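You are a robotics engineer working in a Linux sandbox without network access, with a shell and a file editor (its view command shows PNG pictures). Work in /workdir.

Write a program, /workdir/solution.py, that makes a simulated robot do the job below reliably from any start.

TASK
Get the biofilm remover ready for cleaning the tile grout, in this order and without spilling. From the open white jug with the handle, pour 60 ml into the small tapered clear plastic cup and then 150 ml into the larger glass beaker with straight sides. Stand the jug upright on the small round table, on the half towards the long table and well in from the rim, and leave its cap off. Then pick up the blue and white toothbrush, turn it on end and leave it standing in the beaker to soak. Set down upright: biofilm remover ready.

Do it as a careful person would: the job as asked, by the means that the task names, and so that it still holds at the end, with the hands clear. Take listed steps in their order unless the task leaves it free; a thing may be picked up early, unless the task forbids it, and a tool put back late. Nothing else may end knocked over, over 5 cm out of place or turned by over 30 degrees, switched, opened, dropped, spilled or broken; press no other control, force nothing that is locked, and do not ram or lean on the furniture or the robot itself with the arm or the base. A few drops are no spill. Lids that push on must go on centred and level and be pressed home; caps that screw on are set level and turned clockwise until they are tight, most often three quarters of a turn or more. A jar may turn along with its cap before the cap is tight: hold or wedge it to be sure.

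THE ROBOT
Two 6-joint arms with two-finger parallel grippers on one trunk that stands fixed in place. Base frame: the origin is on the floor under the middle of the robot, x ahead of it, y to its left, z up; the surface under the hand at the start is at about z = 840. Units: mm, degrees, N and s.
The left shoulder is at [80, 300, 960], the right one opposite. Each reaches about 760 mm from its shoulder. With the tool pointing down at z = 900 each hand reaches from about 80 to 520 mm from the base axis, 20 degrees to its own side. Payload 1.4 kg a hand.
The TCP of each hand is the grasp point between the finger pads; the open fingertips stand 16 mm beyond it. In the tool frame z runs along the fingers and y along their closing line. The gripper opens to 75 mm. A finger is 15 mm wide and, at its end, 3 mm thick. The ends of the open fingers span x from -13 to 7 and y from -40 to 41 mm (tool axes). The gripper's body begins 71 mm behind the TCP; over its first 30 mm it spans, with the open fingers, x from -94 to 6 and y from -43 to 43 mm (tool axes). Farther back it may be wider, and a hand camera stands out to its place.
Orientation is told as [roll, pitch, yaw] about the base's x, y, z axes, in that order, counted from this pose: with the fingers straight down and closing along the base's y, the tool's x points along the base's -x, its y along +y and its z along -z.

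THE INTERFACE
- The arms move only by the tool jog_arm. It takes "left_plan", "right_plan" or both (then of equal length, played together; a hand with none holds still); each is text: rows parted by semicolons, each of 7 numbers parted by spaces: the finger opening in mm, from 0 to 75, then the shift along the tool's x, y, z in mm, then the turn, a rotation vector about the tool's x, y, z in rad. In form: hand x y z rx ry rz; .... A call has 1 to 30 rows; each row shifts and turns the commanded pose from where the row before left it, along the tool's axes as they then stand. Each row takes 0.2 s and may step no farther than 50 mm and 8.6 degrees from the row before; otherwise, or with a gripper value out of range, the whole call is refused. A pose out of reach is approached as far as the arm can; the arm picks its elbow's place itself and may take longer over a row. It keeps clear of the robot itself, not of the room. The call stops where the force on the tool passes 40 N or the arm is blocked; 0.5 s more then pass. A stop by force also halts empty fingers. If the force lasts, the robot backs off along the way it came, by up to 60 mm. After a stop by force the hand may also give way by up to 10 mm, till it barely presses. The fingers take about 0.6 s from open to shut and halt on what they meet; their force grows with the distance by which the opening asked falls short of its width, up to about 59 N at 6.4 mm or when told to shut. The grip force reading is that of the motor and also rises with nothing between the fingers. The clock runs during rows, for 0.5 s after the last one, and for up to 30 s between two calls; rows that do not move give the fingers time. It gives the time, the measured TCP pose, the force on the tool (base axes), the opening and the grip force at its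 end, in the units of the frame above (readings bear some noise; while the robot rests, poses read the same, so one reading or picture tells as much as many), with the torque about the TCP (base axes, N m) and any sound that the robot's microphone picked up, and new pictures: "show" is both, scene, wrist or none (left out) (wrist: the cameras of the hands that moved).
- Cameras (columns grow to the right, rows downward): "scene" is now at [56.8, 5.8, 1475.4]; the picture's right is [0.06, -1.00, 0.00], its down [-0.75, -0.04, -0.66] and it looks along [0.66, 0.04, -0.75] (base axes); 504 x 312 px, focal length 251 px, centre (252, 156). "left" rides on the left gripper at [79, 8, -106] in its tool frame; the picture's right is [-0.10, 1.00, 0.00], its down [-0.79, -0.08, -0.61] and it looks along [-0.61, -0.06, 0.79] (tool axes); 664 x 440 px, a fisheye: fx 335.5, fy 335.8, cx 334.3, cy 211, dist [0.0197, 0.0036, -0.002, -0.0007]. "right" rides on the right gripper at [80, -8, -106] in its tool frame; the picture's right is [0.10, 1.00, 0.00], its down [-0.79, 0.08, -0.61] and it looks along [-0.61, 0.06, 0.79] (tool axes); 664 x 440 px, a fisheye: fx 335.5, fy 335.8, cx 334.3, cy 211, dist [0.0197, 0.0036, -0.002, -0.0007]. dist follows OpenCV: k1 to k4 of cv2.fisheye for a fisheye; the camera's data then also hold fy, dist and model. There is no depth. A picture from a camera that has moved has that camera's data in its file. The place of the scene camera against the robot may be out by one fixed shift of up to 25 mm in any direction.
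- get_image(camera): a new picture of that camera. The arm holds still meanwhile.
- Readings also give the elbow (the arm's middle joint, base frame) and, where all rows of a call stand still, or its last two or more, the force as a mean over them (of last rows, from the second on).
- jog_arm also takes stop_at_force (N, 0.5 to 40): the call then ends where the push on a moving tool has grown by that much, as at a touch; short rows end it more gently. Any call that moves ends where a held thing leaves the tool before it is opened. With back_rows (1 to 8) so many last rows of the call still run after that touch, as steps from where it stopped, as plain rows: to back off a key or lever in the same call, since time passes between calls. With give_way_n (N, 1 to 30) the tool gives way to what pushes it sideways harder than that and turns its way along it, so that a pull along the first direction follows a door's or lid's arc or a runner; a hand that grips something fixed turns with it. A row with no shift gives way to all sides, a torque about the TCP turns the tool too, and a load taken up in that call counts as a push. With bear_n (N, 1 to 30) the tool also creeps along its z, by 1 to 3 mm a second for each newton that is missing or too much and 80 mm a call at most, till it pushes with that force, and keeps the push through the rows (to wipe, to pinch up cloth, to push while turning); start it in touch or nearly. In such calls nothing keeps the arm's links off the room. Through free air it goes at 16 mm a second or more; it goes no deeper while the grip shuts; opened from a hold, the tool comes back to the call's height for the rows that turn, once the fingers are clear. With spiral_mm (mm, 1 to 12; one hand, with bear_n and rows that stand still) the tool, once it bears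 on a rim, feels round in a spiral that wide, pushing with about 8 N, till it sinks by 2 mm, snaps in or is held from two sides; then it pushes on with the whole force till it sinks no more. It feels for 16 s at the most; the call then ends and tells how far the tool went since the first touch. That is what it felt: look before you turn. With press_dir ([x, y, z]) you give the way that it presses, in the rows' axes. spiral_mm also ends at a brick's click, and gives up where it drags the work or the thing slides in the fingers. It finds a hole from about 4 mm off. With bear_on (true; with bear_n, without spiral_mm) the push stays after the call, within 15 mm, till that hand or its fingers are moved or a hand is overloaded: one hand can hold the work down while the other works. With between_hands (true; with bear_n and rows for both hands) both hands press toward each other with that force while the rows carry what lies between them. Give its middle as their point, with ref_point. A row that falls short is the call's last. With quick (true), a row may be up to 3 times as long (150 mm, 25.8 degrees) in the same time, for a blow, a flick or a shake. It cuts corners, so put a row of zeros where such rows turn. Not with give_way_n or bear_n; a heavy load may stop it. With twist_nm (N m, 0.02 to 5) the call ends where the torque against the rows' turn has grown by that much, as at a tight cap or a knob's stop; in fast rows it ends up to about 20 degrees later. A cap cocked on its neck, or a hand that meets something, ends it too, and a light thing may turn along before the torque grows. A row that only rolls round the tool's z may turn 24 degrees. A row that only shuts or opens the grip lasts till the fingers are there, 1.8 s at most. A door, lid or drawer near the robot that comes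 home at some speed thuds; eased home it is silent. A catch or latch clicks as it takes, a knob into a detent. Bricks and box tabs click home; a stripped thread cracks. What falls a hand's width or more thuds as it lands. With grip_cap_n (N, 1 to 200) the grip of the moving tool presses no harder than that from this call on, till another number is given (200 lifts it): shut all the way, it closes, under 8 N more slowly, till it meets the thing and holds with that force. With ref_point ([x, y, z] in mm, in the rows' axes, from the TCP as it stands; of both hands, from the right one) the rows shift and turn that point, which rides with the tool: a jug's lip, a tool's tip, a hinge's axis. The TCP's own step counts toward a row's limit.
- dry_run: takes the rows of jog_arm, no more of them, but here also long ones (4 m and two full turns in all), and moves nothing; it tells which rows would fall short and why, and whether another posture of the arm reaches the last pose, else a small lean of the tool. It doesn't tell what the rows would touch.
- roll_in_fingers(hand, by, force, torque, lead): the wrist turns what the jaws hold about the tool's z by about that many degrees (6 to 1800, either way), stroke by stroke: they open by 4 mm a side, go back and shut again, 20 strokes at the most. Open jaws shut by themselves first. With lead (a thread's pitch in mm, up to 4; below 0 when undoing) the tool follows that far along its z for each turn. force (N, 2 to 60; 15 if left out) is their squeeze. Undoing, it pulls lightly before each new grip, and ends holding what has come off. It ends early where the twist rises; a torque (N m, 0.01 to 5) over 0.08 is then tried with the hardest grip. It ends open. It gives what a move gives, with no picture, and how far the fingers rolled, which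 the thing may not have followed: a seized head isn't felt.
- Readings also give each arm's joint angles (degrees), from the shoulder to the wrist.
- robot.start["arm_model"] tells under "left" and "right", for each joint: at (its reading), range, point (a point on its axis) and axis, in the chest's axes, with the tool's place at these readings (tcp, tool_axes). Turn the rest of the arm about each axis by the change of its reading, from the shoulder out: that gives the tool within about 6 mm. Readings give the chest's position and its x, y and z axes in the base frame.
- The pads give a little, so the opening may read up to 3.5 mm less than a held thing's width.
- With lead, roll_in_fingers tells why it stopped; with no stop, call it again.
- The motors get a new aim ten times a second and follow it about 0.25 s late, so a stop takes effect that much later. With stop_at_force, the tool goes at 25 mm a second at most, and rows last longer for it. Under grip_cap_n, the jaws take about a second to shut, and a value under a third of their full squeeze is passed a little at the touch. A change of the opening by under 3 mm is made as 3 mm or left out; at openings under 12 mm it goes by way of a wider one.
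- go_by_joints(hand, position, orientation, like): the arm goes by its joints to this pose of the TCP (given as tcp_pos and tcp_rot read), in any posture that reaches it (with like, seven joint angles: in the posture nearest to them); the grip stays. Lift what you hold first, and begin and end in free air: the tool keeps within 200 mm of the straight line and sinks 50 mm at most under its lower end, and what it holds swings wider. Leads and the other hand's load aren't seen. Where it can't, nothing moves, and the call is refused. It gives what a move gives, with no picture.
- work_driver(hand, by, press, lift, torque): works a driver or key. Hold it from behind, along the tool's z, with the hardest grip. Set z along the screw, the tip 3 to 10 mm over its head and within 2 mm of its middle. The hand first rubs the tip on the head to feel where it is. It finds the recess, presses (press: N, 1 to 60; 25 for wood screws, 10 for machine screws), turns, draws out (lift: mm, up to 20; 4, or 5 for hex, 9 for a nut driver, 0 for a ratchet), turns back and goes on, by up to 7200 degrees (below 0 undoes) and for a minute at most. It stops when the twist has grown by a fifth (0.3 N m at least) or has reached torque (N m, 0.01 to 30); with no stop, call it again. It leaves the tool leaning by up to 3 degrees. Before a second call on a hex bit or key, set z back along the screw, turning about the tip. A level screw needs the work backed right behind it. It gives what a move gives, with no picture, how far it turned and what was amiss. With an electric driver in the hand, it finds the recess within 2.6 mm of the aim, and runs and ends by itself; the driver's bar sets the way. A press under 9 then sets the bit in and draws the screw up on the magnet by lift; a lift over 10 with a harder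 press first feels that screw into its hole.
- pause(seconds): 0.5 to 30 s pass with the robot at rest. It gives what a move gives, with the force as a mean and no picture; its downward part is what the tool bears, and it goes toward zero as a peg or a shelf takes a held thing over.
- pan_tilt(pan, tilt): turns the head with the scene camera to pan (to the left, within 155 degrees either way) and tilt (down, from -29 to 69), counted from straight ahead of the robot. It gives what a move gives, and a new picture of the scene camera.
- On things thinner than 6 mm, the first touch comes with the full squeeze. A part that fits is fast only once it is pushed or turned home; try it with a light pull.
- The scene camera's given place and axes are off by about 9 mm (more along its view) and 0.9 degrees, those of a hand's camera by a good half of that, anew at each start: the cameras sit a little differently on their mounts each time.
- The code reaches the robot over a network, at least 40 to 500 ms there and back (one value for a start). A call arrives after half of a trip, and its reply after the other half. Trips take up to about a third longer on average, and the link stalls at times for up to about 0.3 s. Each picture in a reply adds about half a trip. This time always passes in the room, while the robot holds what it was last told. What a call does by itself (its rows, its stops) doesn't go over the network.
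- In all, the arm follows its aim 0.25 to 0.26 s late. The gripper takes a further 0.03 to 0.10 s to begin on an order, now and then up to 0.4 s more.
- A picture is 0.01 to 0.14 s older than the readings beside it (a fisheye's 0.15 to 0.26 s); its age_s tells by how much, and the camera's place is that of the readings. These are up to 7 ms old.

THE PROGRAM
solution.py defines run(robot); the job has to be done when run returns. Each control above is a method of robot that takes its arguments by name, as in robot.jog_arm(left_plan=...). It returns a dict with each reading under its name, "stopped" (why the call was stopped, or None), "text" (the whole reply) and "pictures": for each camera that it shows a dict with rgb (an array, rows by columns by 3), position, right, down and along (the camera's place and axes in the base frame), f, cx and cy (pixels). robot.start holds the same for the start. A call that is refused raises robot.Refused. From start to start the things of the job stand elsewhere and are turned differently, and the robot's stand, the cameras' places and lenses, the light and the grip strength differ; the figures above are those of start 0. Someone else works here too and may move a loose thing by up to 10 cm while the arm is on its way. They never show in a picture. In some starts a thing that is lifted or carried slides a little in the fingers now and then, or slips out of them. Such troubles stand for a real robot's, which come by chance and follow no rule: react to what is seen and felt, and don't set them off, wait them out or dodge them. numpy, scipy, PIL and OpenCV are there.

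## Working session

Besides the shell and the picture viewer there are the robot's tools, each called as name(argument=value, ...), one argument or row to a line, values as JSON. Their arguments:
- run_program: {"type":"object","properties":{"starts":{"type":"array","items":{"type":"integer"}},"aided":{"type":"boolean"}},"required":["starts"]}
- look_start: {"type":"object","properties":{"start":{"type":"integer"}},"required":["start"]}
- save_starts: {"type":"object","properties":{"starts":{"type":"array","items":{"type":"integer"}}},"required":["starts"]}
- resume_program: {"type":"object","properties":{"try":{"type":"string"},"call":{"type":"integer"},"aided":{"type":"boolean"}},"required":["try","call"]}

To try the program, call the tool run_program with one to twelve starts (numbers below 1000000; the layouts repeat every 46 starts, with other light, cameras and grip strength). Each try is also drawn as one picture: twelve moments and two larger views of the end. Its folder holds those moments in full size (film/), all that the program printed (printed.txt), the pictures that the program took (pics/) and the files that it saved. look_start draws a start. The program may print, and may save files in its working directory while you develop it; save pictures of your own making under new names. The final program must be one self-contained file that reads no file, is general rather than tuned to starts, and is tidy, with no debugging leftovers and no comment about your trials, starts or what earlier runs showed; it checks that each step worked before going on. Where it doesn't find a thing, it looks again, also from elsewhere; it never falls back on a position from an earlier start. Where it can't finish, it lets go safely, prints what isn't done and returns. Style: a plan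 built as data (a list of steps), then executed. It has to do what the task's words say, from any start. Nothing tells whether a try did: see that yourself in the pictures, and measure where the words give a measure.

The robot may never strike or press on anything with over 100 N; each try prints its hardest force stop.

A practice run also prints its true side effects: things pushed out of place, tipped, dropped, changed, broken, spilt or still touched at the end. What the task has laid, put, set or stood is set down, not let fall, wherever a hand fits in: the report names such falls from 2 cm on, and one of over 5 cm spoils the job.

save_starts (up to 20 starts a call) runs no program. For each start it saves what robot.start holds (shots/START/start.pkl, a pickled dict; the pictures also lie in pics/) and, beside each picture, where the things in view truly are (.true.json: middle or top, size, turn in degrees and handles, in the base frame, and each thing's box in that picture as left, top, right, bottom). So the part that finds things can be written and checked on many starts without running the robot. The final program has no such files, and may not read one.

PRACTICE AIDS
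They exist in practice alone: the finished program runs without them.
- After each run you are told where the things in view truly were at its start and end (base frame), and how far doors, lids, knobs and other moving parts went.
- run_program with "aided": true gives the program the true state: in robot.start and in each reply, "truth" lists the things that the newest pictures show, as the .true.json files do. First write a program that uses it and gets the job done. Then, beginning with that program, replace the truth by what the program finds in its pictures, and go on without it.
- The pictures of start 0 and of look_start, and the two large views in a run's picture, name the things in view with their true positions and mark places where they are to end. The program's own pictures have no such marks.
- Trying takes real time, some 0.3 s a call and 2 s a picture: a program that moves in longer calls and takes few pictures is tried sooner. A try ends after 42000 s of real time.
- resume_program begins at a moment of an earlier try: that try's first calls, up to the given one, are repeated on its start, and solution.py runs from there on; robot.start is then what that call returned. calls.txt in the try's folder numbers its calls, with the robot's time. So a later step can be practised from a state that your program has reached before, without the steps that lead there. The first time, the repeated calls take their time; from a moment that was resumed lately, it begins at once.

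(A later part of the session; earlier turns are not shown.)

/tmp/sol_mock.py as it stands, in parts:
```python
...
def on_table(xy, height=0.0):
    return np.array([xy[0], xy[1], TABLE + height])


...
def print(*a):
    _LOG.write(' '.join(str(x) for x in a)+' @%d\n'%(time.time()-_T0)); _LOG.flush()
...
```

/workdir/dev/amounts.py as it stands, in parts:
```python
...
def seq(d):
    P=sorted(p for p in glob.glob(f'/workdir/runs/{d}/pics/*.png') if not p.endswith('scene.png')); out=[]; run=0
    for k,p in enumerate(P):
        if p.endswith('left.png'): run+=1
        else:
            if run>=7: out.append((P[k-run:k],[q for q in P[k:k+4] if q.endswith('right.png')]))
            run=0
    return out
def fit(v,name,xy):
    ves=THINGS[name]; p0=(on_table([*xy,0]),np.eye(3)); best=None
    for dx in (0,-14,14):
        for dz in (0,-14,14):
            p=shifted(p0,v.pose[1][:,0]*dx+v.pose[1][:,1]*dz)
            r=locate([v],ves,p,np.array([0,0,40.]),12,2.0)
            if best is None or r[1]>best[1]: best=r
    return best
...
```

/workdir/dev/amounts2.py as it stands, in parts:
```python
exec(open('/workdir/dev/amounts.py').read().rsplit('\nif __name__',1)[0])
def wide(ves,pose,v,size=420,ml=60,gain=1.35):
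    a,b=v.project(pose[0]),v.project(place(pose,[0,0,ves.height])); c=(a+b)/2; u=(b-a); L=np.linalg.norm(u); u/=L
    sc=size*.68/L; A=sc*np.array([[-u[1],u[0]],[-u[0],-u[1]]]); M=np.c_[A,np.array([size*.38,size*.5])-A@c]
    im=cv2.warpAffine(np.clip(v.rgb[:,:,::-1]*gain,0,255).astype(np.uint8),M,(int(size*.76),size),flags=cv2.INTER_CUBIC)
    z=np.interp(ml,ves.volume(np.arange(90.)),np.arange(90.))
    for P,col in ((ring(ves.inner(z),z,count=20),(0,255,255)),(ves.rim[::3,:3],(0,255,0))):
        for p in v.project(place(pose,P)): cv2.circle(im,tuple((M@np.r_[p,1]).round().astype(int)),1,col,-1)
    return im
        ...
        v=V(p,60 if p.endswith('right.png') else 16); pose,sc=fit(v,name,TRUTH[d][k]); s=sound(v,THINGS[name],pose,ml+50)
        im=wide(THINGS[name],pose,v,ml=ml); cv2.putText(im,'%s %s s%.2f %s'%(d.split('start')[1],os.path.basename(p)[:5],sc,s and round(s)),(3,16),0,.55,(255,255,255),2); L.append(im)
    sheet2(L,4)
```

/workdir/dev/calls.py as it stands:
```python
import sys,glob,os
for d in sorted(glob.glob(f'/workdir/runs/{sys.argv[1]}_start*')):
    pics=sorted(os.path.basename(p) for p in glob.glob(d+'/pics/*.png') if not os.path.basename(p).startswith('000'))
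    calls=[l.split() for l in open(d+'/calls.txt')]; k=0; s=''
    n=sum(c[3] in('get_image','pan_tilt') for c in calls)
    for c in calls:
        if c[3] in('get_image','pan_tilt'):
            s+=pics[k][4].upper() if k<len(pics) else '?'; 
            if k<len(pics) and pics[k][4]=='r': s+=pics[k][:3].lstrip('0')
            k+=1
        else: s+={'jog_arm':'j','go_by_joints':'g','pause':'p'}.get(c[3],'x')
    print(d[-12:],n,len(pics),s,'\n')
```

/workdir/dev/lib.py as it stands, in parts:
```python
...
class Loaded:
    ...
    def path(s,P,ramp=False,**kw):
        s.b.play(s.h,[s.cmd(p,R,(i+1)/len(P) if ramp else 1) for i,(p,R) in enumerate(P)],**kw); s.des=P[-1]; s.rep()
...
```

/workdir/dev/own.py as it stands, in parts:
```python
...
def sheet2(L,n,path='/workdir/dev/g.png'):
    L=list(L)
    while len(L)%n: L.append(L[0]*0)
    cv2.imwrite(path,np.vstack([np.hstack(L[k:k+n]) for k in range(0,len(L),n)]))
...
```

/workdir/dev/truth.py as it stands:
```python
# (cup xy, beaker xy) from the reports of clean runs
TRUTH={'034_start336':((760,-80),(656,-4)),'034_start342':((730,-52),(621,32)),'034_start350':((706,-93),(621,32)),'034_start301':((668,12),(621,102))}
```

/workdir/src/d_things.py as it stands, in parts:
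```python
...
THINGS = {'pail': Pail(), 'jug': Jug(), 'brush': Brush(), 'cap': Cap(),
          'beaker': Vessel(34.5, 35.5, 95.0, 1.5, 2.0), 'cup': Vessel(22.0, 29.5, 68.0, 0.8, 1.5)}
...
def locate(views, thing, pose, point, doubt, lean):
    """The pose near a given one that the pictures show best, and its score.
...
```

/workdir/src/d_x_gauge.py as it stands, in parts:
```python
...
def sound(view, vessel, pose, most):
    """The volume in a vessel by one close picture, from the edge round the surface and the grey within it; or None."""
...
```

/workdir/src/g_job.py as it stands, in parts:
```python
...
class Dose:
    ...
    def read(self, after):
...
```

run_program(
  starts=[377,384,391,401,404,408],
)

```text
start 377: the program ran to its end; ended at 325 s after 251 calls; force stops 0; side effects: none; picture: runs/035_start377/film.png
truly, at the start (base frame, mm): biofilm remover jug middle [636.0, -55.0, 938.0], turned -35.0 degrees; dosing cup middle [783.0, 26.0, 874.0], turned 167.0 degrees; lab beaker middle [656.0, 67.0, 887.0], turned 135.0 degrees; round table end top [766.0, -122.0, 840.0], turned 135.0 degrees; toothbrush middle [552.0, -14.0, 848.0], turned -135.0 degrees; jug cap middle [629.0, -262.0, 851.0], turned 135.0 degrees; stirring rod middle [700.0, 431.0, 843.0], turned 143.0 degrees; measuring jug middle [438.0, 651.0, 912.0], turned 155.0 degrees; pail handle middle [792.0, -236.0, 912.0], turned to -0.0 degrees (shut 0.0, open 251.0)
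truly, at the end (base frame, mm): biofilm remover jug middle [669.0, -82.0, 938.0], turned -160.0 degrees; dosing cup middle [783.0, 26.0, 874.0], turned 166.0 degrees; lab beaker middle [656.0, 67.0, 887.0], turned 135.0 degrees; round table end top [766.0, -122.0, 840.0], turned 135.0 degrees; toothbrush middle [665.0, 85.0, 931.0], turned -118.0 degrees; stirring rod middle [700.0, 431.0, 843.0], turned 143.0 degrees
truly, parts that move: pail handle turns from 0 (shut) to 251 (open) degrees: -0 at the start, -0 to 77.8 on the way, -0 at the end
Biofilm remover ready: about 55 ml in the cup, 150 ml in the beaker.

start 384: the program ran to its end; ended at 403 s after 239 calls; force stops 0; side effects: none; picture: runs/035_start384/film.png
truly, at the start (base frame, mm): biofilm remover jug middle [610.0, -250.0, 938.0], turned 40.0 degrees; dosing cup middle [692.0, -120.0, 874.0], turned -140.0 degrees; lab beaker middle [621.0, -39.0, 887.0], turned 135.0 degrees; toothbrush middle [544.0, -166.0, 848.0], turned 49.0 degrees; jug cap middle [594.0, -368.0, 851.0], turned 135.0 degrees; measuring jug middle [403.0, 544.0, 912.0], turned 155.0 degrees; stirring rod middle [665.0, 325.0, 843.0], turned 143.0 degrees; meter hood middle [625.0, 568.0, 904.0], turned to -0.0 degrees (shut 0.0, open 105.0); pail handle middle [756.0, -342.0, 912.0], turned to -0.0 degrees (shut 0.0, open 251.0); turbidity meter middle [658.0, 601.0, 858.0], turned 135.0 degrees; tablet pail middle [823.0, -275.0, 930.0], turned 135.0 degrees; pail lid middle [823.0, -275.0, 1015.0], turned 135.0 degrees
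truly, at the end (base frame, mm): biofilm remover jug middle [634.0, -224.0, 938.0], turned -137.0 degrees; dosing cup middle [692.0, -120.0, 874.0], turned -140.0 degrees; lab beaker middle [621.0, -39.0, 887.0], turned 135.0 degrees; round table end top [730.0, -228.0, 840.0], turned 135.0 degrees; toothbrush middle [626.0, -18.0, 931.0], turned -112.0 degrees; measuring jug middle [403.0, 544.0, 912.0], turned 155.0 degrees; meter hood middle [625.0, 568.0, 904.0], turned to -0.0 degrees (shut 0.0, open 105.0); stirring rod middle [665.0, 325.0, 843.0], turned 143.0 degrees; jug cap middle [594.0, -368.0, 851.0], turned 135.0 degrees
truly, parts that move: meter hood turns from 0 (shut) to 105 (open) degrees: -0 at the start, -0 to -0 on the way, -0 at the end; pail handle turns from 0 (shut) to 251 (open) degrees: -0 at the start, -0 to -0 on the way, -0 at the end
Biofilm remover ready: about 56 ml in the cup, 141 ml in the beaker.

start 391: the program ran to its end; ended at 389 s after 272 calls; force stops 0; side effects: none; picture: runs/035_start391/film.png
truly, at the start (base frame, mm): biofilm remover jug middle [628.0, -156.0, 938.0], turned -150.0 degrees; dosing cup middle [717.0, -25.0, 874.0], turned -128.0 degrees; lab beaker middle [621.0, 32.0, 887.0], turned 135.0 degrees; round table end top [730.0, -158.0, 840.0], turned 135.0 degrees; toothbrush middle [513.0, -90.0, 848.0], turned -114.0 degrees; jug cap middle [594.0, -297.0, 851.0], turned 135.0 degrees; stirring rod middle [665.0, 396.0, 843.0], turned 143.0 degrees; measuring jug middle [403.0, 615.0, 912.0], turned 155.0 degrees; pail handle middle [756.0, -271.0, 912.0], turned to -0.0 degrees (shut 0.0, open 251.0); meter hood middle [625.0, 639.0, 904.0], turned to -0.0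 degrees (shut 0.0, open 105.0); tablet pail middle [823.0, -204.0, 930.0], turned 135.0 degrees
truly, at the end (base frame, mm): biofilm remover jug middle [636.0, -121.0, 938.0], turned -135.0 degrees; dosing cup middle [717.0, -25.0, 874.0], turned -128.0 degrees; lab beaker middle [621.0, 32.0, 887.0], turned 135.0 degrees; round table end top [730.0, -158.0, 840.0], turned 135.0 degrees; toothbrush middle [631.0, 49.0, 931.0], turned -124.0 degrees; measuring jug middle [403.0, 615.0, 912.0], turned 155.0 degrees; stirring rod middle [665.0, 396.0, 843.0], turned 143.0 degrees; meter hood middle [625.0, 639.0, 904.0], turned to -0.0 degrees (shut 0.0, open 105.0)
truly, parts that move: pail handle turns from 0 (shut) to 251 (open) degrees: -0 at the start, -0 to -0 on the way, -0 at the end; meter hood turns from 0 (shut) to 105 (open) degrees: -0 at the start, -0 to -0 on the way, -0 at the end
Biofilm remover ready: about 57 ml in the cup, 148 ml in the beaker.

start 401: the program ran to its end; ended at 475 s after 275 calls; force stops 0; side effects: none; picture: runs/035_start401/film.png
truly, at the start (base frame, mm): biofilm remover jug middle [619.0, -135.0, 938.0], turned -88.0 degrees; dosing cup middle [758.0, -24.0, 874.0], turned -51.0 degrees; lab beaker middle [621.0, 32.0, 887.0], turned 135.0 degrees; round table end top [730.0, -158.0, 840.0], turned 135.0 degrees; toothbrush middle [516.0, -49.0, 848.0], turned -135.0 degrees; jug cap middle [594.0, -297.0, 851.0], turned 135.0 degrees; stirring rod middle [665.0, 396.0, 843.0], turned 143.0 degrees; measuring jug middle [403.0, 615.0, 912.0], turned 155.0 degrees; pail handle middle [756.0, -271.0, 912.0], turned to -0.0 degrees (shut 0.0, open 251.0); meter hood middle [625.0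, 639.0, 904.0], turned to -0.0 degrees (shut 0.0, open 105.0); tablet pail middle [823.0, -204.0, 930.0], turned 135.0 degrees
truly, at the end (base frame, mm): biofilm remover jug middle [661.0, -123.0, 938.0], turned -133.0 degrees; dosing cup middle [758.0, -24.0, 874.0], turned -51.0 degrees; lab beaker middle [621.0, 32.0, 887.0], turned 135.0 degrees; round table end top [730.0, -158.0, 840.0], turned 135.0 degrees; toothbrush middle [625.0, 53.0, 931.0], turned -109.0 degrees; measuring jug middle [403.0, 615.0, 912.0], turned 155.0 degrees; stirring rod middle [665.0, 396.0, 843.0], turned 143.0 degrees; meter hood middle [625.0, 639.0, 904.0], turned to -0.0 degrees (shut 0.0, open 105.0)
truly, parts that move: pail handle turns from 0 (shut) to 251 (open) degrees: -0 at the start, -0 to 30.3 on the way, -0 at the end; meter hood turns from 0 (shut) to 105 (open) degrees: -0 at the start, -0 to -0 on the way, -0 at the end
Biofilm remover ready: about 58 ml in the cup, 152 ml in the beaker.

start 404: the program ran to its end; ended at 450 s after 239 calls; force stops 0; side effects: none; picture: runs/035_start404/film.png
truly, at the start (base frame, mm): biofilm remover jug middle [638.0, -173.0, 938.0], turned -46.0 degrees; dosing cup middle [774.0, -18.0, 874.0], turned -34.0 degrees; lab beaker middle [656.0, -4.0, 887.0], turned 135.0 degrees; round table end top [766.0, -193.0, 840.0], turned 135.0 degrees; toothbrush middle [530.0, -128.0, 848.0], turned 38.0 degrees; jug cap middle [629.0, -332.0, 851.0], turned 135.0 degrees; measuring jug middle [438.0, 580.0, 912.0], turned 155.0 degrees; stirring rod middle [700.0, 361.0, 843.0], turned 143.0 degrees; pail handle middle [792.0, -307.0, 912.0], turned to -0.0 degrees (shut 0.0, open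 251.0); meter hood middle [660.0, 603.0, 904.0], turned to -0.0 degrees (shut 0.0, open 105.0)
truly, at the end (base frame, mm): biofilm remover jug middle [672.0, -152.0, 938.0], turned -170.0 degrees; dosing cup middle [774.0, -18.0, 874.0], turned -34.0 degrees; lab beaker middle [656.0, -4.0, 887.0], turned 135.0 degrees; round table end top [766.0, -193.0, 840.0], turned 135.0 degrees; toothbrush middle [670.0, 12.0, 931.0], turned -137.0 degrees; measuring jug middle [438.0, 580.0, 912.0], turned 155.0 degrees; stirring rod middle [700.0, 361.0, 843.0], turned 143.0 degrees; meter hood middle [660.0, 603.0, 904.0], turned to -0.0 degrees (shut 0.0, open 105.0)
truly, parts that move: pail handle turns from 0 (shut) to 251 (open) degrees: -0 at the start, -0 to 1.9 on the way, -0 at the end; meter hood turns from 0 (shut) to 105 (open) degrees: -0 at the start, -0 to -0 on the way, -0 at the end
Biofilm remover ready: about 59 ml in the cup, 160 ml in the beaker.

start 408: the program ran to its end; ended at 364 s after 219 calls; force stops 0; side effects: none; picture: runs/035_start408/film.png
truly, at the start (base frame, mm): biofilm remover jug middle [544.0, -80.0, 938.0], turned -125.0 degrees; dosing cup middle [686.0, 10.0, 874.0], turned 153.0 degrees; lab beaker middle [621.0, 102.0, 887.0], turned 135.0 degrees; round table end top [730.0, -87.0, 840.0], turned 135.0 degrees; toothbrush middle [516.0, 21.0, 848.0], turned -135.0 degrees; jug cap middle [594.0, -226.0, 851.0], turned 135.0 degrees; stirring rod middle [665.0, 467.0, 843.0], turned 143.0 degrees; pail handle middle [756.0, -201.0, 912.0], turned to -0.0 degrees (shut 0.0, open 251.0); measuring jug middle [403.0, 686.0, 912.0], turned 155.0 degrees
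truly, at the end (base frame, mm): biofilm remover jug middle [625.0, -60.0, 938.0], turned 149.0 degrees; dosing cup middle [686.0, 10.0, 874.0], turned 153.0 degrees; lab beaker middle [621.0, 102.0, 887.0], turned 135.0 degrees; round table end top [730.0, -87.0, 840.0], turned 135.0 degrees; toothbrush middle [637.0, 113.0, 931.0], turned -156.0 degrees; stirring rod middle [665.0, 467.0, 843.0], turned 143.0 degrees
truly, parts that move: pail handle turns from 0 (shut) to 251 (open) degrees: -0 at the start, -0 to -0 on the way, -0 at the end
Biofilm remover ready: about 55 ml in the cup, 148 ml in the beaker.
```

```bash
cd /workdir; cat >> dev/truth.py <<'EOF'
TRUTH.update({'035_start377':((783,26),(656,67)),'035_start384':((692,-120),(621,-39)),'035_start391':((717,-25),(621,32)),'035_start401':((758,-24),(621,32)),'035_start404':((774,-18),(656,-4)),'035_start408':((686,10),(621,102))})
EOF
python3 dev/calls.py 035; stat -c '%y' runs/035_start*/printed.txt | sort | tail -1
```

```text
035_start377 106 106 jjjjSjLjLjjR16jjjR21jjjjjjjjR32jjjR37jjjjjjjjR48jjR52jjR55jjjjR61gR64jjpLgR71gR74gR76ggR79gR81gR84gR86LgR89LgR92LpLLLpgLgLgLLgLLLLLLLLLgLLLgR124gR126gR128gR130gR132gR135jpLgR141gR143gR145gR147gR150gR152LgR155LgR158LpLLLpgLgLgLLgLLgLLgLLLLLLLLLLLLLgLLLgR199gR201gR203gR206gR208gR210jgR213gR216ggggggjjjR227jR229jjR232jjjjjjjjjjjjR247jjR251jjjjjjjpLjjjjjjpLjpLjjjjjjjLjj 

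035_start384 92 92 jjjjSjLjLjjR16jjR20jjjjjjjjjR33jjjR38jjjjjjjjR50jjR54jjR57jjjR62gR64jjpLgR71gR74gR76gR78gR80gR82LgR86LgR89LpLLLpgLgLgLgLLLgR109gR111ggggggR119gR122gR124gR126gR128gR130jpLgR136gR138gR140gR142gR145gR147LgR150LgR153LpLLLpgLgLgLLgLLgLLLLLLLLgLLLgR186gR188gR190gR193gR195gR197jgR200gR202gR205gR207ggggggjjjR218jR220jjR223jjjjjjjjjjjjR238jR240jjjjjjpLjjjjjpLjpLjjjjjjjjLjj 

035_start391 110 110 jjjjSjLjLjjR16jjjjR22jjR26jjjR30gR33jjpLgR40gR43gR45gR47gR49LgR53LgR56LpLLLpgLgLgLLgLLLLLLLgLLLgR86gR88gR91ggggggR99gR101gR104gR106gR108gR110jpLgR116gR118gR121gR123gR125LgR128LgR131LpLLLpgLgLgLLgLLLgLLLLLLLLLLLLLLgLLLgR172ggggR181gR183gR186jgR189gR191gR194ggggggjjjR205jjSjLjLjjR216jjR220jjR223jjjjR228gR230jgR234gR236ggggggjjjR247jR249jjR252jjjjjjjjjjjjR267jjR270jjjjjjjpLjjjjjjpLjpLjjjjjjjjjLjj 

035_start401 99 99 jjjjSjLjLjjR16jjjR21jjjjjjjjjR34jjjjR40jjR44jjjR49gR51jjpLgR59gR61gR63gggR68LgR71LgR75LpLLLpgLgLgLLgLgLLLgR99gR101gR103ggR107gR109gR111jpLgR117gR119gR122gR124gR126LgR129LgR133LpLLLpgLgLgLgLLgLLgLLLLLLLgLLLgR167gR169gR171gR174gR176gR178gR180jgR184gR186ggggggjjjR197jR199jjR203jjjjjjjR212jR214jjR218jjjjjjjjR227jjR231jjR234jjjjR240gR242jgR245gR247ggggggjjjR258jR260jjR264jjjjjjjjjjjR277jjR280jjjjjpLjjjjjjpLjpLjjjjjjjjjLjj 

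035_start404 93 93 jjjjSjLjLjjR17jjjR22jjjjjjjjjR35jjR39jjjR44jjjjR50gR52jjpLgR60gR62gR64gR67gR69gR71LgR75LgR78LpLLLpgLgLgLLgLLLLLgLLLgR106gR108gR111ggggggR119gR121gR124gR126gR128gR130gR132gR135jpLjpLgR145gR147gR149gR151gR153LgR157LgR160LpLLLpgLgLgLLgLLLLLLgLLLgR188gR190gR192gR194gR196gR199jgR202gR204ggggggjjjR215jR218jjjR222jjjjjjjjjjjjR237jjR241jjjjjjjpLjjjjjjpLjpLjjjjjjjjjLjj 

035_start408 94 94 jjjjSjLjLjjR16jjR20jR22jjjjR28gR31jjpLgR39gR41gR43gR46gR48gR50LgR54LgR57LpLLLpgLgLgLLgLLLgR79gR81ggggggR90gR92gR94gR96gR99gR101gR103jpLgR109gR111gR114gR116gR118gR120LgR124LggR128LpLLLpgLgLgLLgLLLLLLLLLLLLLLLgLLLggR166gR169gR171gR173gR175gR177jgR181gR183gR185ggggggjjjR196jR199jjR202jjjjjjjjjjR215jR218jjjjjpLjjjjjjpLjpLjjjjjjjjjLjj 

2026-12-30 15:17:03.525508390 +0000
```

```bash
cd /workdir; cmp solution.py bak/clean_ctx17b.py && cmp solution.py runs/035_start377/solution.py && echo "solution.py is the version that ran"; R=035_start
sed -i 's/^    sheet2(L,4)$/    sheet2(L,4,os.environ.get("OUT","\/workdir\/dev\/g.png"))/' dev/amounts2.py; rm -f dev/g.png dev/g2.png
(OUT=/workdir/dev/g2.png python3 dev/amounts2.py ${R}377:beaker:199 ${R}384:beaker:186 ${R}391:beaker:172 ${R}401:beaker:167 ${R}404:beaker:188 ${R}408:beaker:166 ${R}377:beaker:196 ${R}384:beaker:184 ${R}391:beaker:170 ${R}401:beaker:165 ${R}404:beaker:186 ${R}408:beaker:163 &) 
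python3 dev/amounts2.py ${R}377:cup:124 ${R}377:cup:126 ${R}384:cup:119 ${R}384:cup:122 ${R}391:cup:99 ${R}391:cup:101 ${R}401:cup:101 ${R}401:cup:103 ${R}404:cup:121 ${R}404:cup:124 ${R}408:cup:90 ${R}408:cup:92; sleep 4; ls -la dev/g.png dev/g2.png
```

```text
solution.py is the version that ran
-rw-r--r-- 1 agent agent 1811174 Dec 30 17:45 dev/g.png
Traceback (most recent call last):
  File "/workdir/dev/amounts2.py", line 13, in <module>
    d,name,n=a.split(':'); k=name=='beaker'; ml=150 if k else 60; p=glob.glob(f'/workdir/runs/{d}/pics/{int(n):03d}_*.png')[0]
                                                                    ~~~~~~~~~~~~~~~~~~~~~~~~~~~~~~~~~~~~~~~~~~~~~~~~~~~~~~~^^^
IndexError: list index out of range
ls: cannot access 'dev/g2.png': No such file or directory
```

```bash
cd /workdir; cat > dev/t_last.py <<'EOF'
exec(open('/workdir/dev/amounts2.py').read().rsplit('\nif __name__',1)[0])
name=sys.argv[1]; k=name=='beaker'; ml=150 if k else 60; L=[]
AFTER={'377':124,'384':119,'391':99,'401':99,'404':119,'408':90}
for d in [d for d in TRUTH if d.startswith('035')]:
    lefts=seq(d)[-1 if k else 0][0]
    if k: p=lefts[-1]
    else: p=min(q for q in glob.glob(f'/workdir/runs/{d}/pics/*_left.png') if int(os.path.basename(q)[:3])>AFTER[d[-3:]]+3)
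    v=V(p,75); pose,sc=fit(v,name,TRUTH[d][k]); s=sound(v,THINGS[name],pose,ml+50); print(d,name,p[-12:],round(sc,2),s)
    im=wide(THINGS[name],pose,v,ml=ml); cv2.putText(im,'%s %s s%.2f %s'%(d[-3:],os.path.basename(p)[:5],sc,s and round(s)),(3,16),0,.55,(255,255,255),2); L.append(im)
sheet2(L,3,'/workdir/dev/g2.png')
EOF
python3 dev/t_last.py beaker
```

```text
035_start377 beaker 197_left.png 0.47 164.76268332393371
035_start384 beaker 184_left.png 0.47 162.18051522528827
035_start391 beaker 169_left.png 0.63 147.55288154289494
035_start401 beaker 165_left.png 0.62 152.71467277470322
035_start404 beaker 186_left.png 0.6 154.43548875281124
035_start408 beaker 163_left.png 0.49 160.45920666677318
```

View /workdir/dev/g.png

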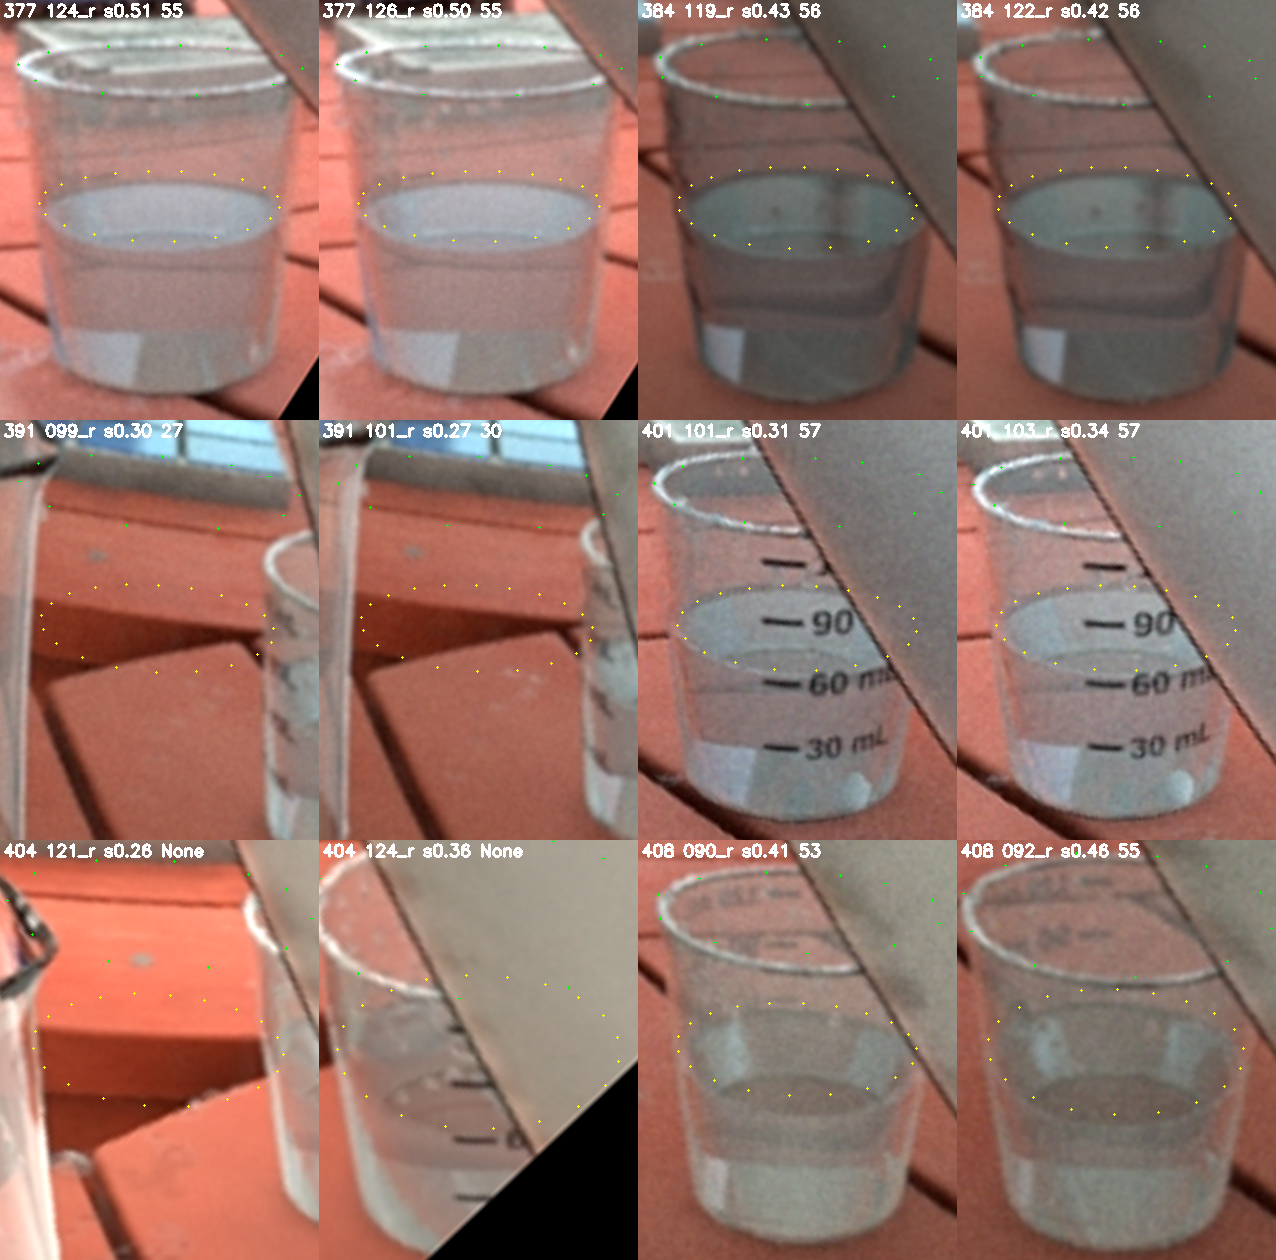

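View /workdir/dev/g2.png

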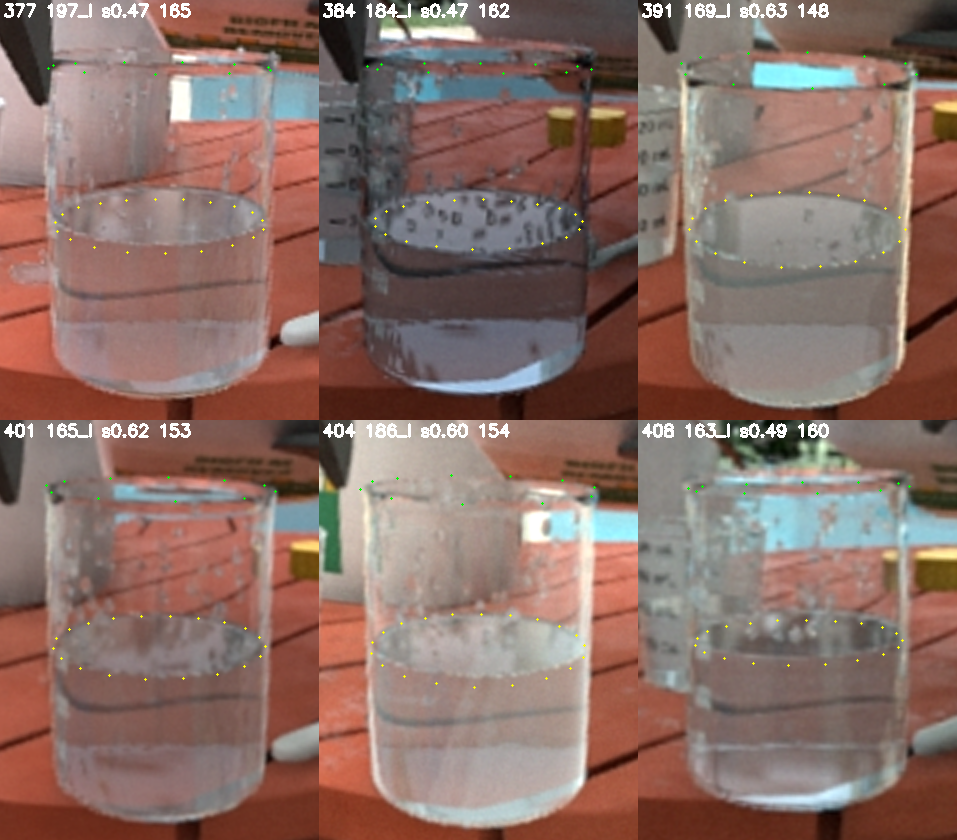

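```bash
cd /workdir; rm -f dev/g.png; cat > dev/t_last2.py <<'EOF'
exec(open('/workdir/dev/amounts2.py').read().rsplit('\nif __name__',1)[0])
L=[]
for d,ns in (('035_start391',(104,106,114,186)),('035_start404',(126,128,139,143)),('034_start350',(106,108,121,185))):
    P=[p for p in glob.glob(f'/workdir/runs/{d}/pics/*.png') if 'scene' not in p]
    for n in ns:
        p=min(P,key=lambda q:abs(int(os.path.basename(q)[:3])-n)); v=V(p,60); ves=THINGS['cup']
        pose,sc=locate([v],ves,(on_table([*TRUTH[d][0],0]),np.eye(3)),np.array([0,0,40.]),14,2.0); s=sound(v,ves,pose,110)
        im=wide(ves,pose,v); cv2.putText(im,'%s %s s%.2f %s'%(d[-3:],os.path.basename(p)[:5],sc,s and round(s)),(3,16),0,.55,(255,255,255),2); L.append(im)
sheet2(L,4)
EOF
python3 dev/t_last2.py
```

```text
(no output)
```

View /workdir/dev/g.png

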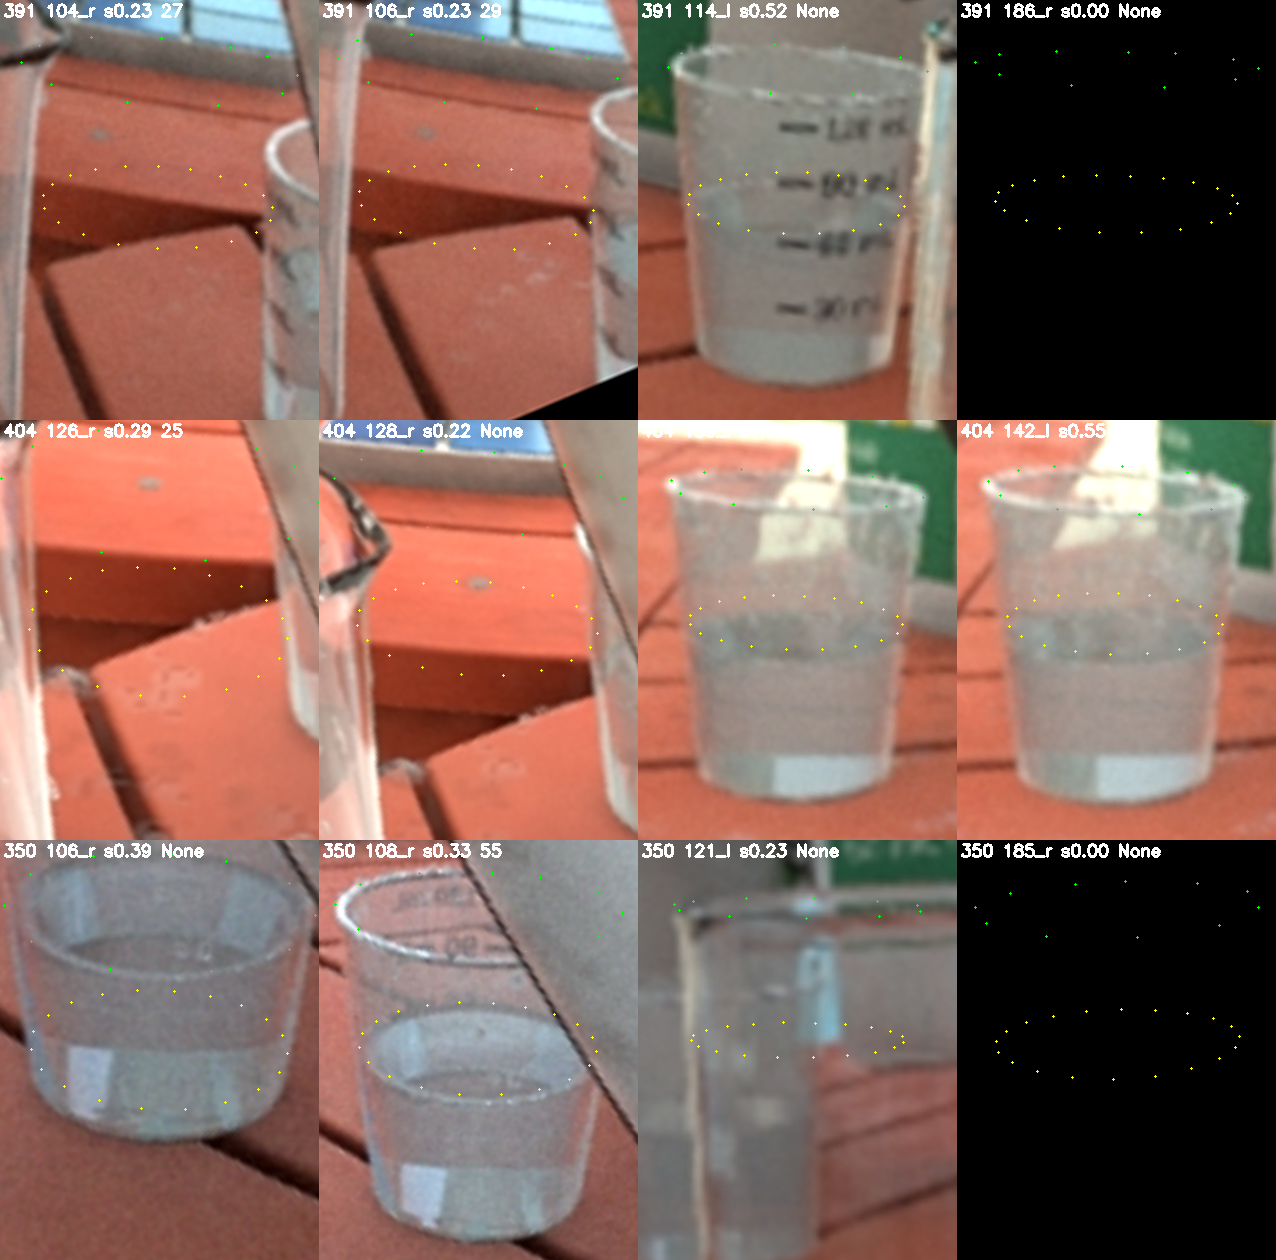

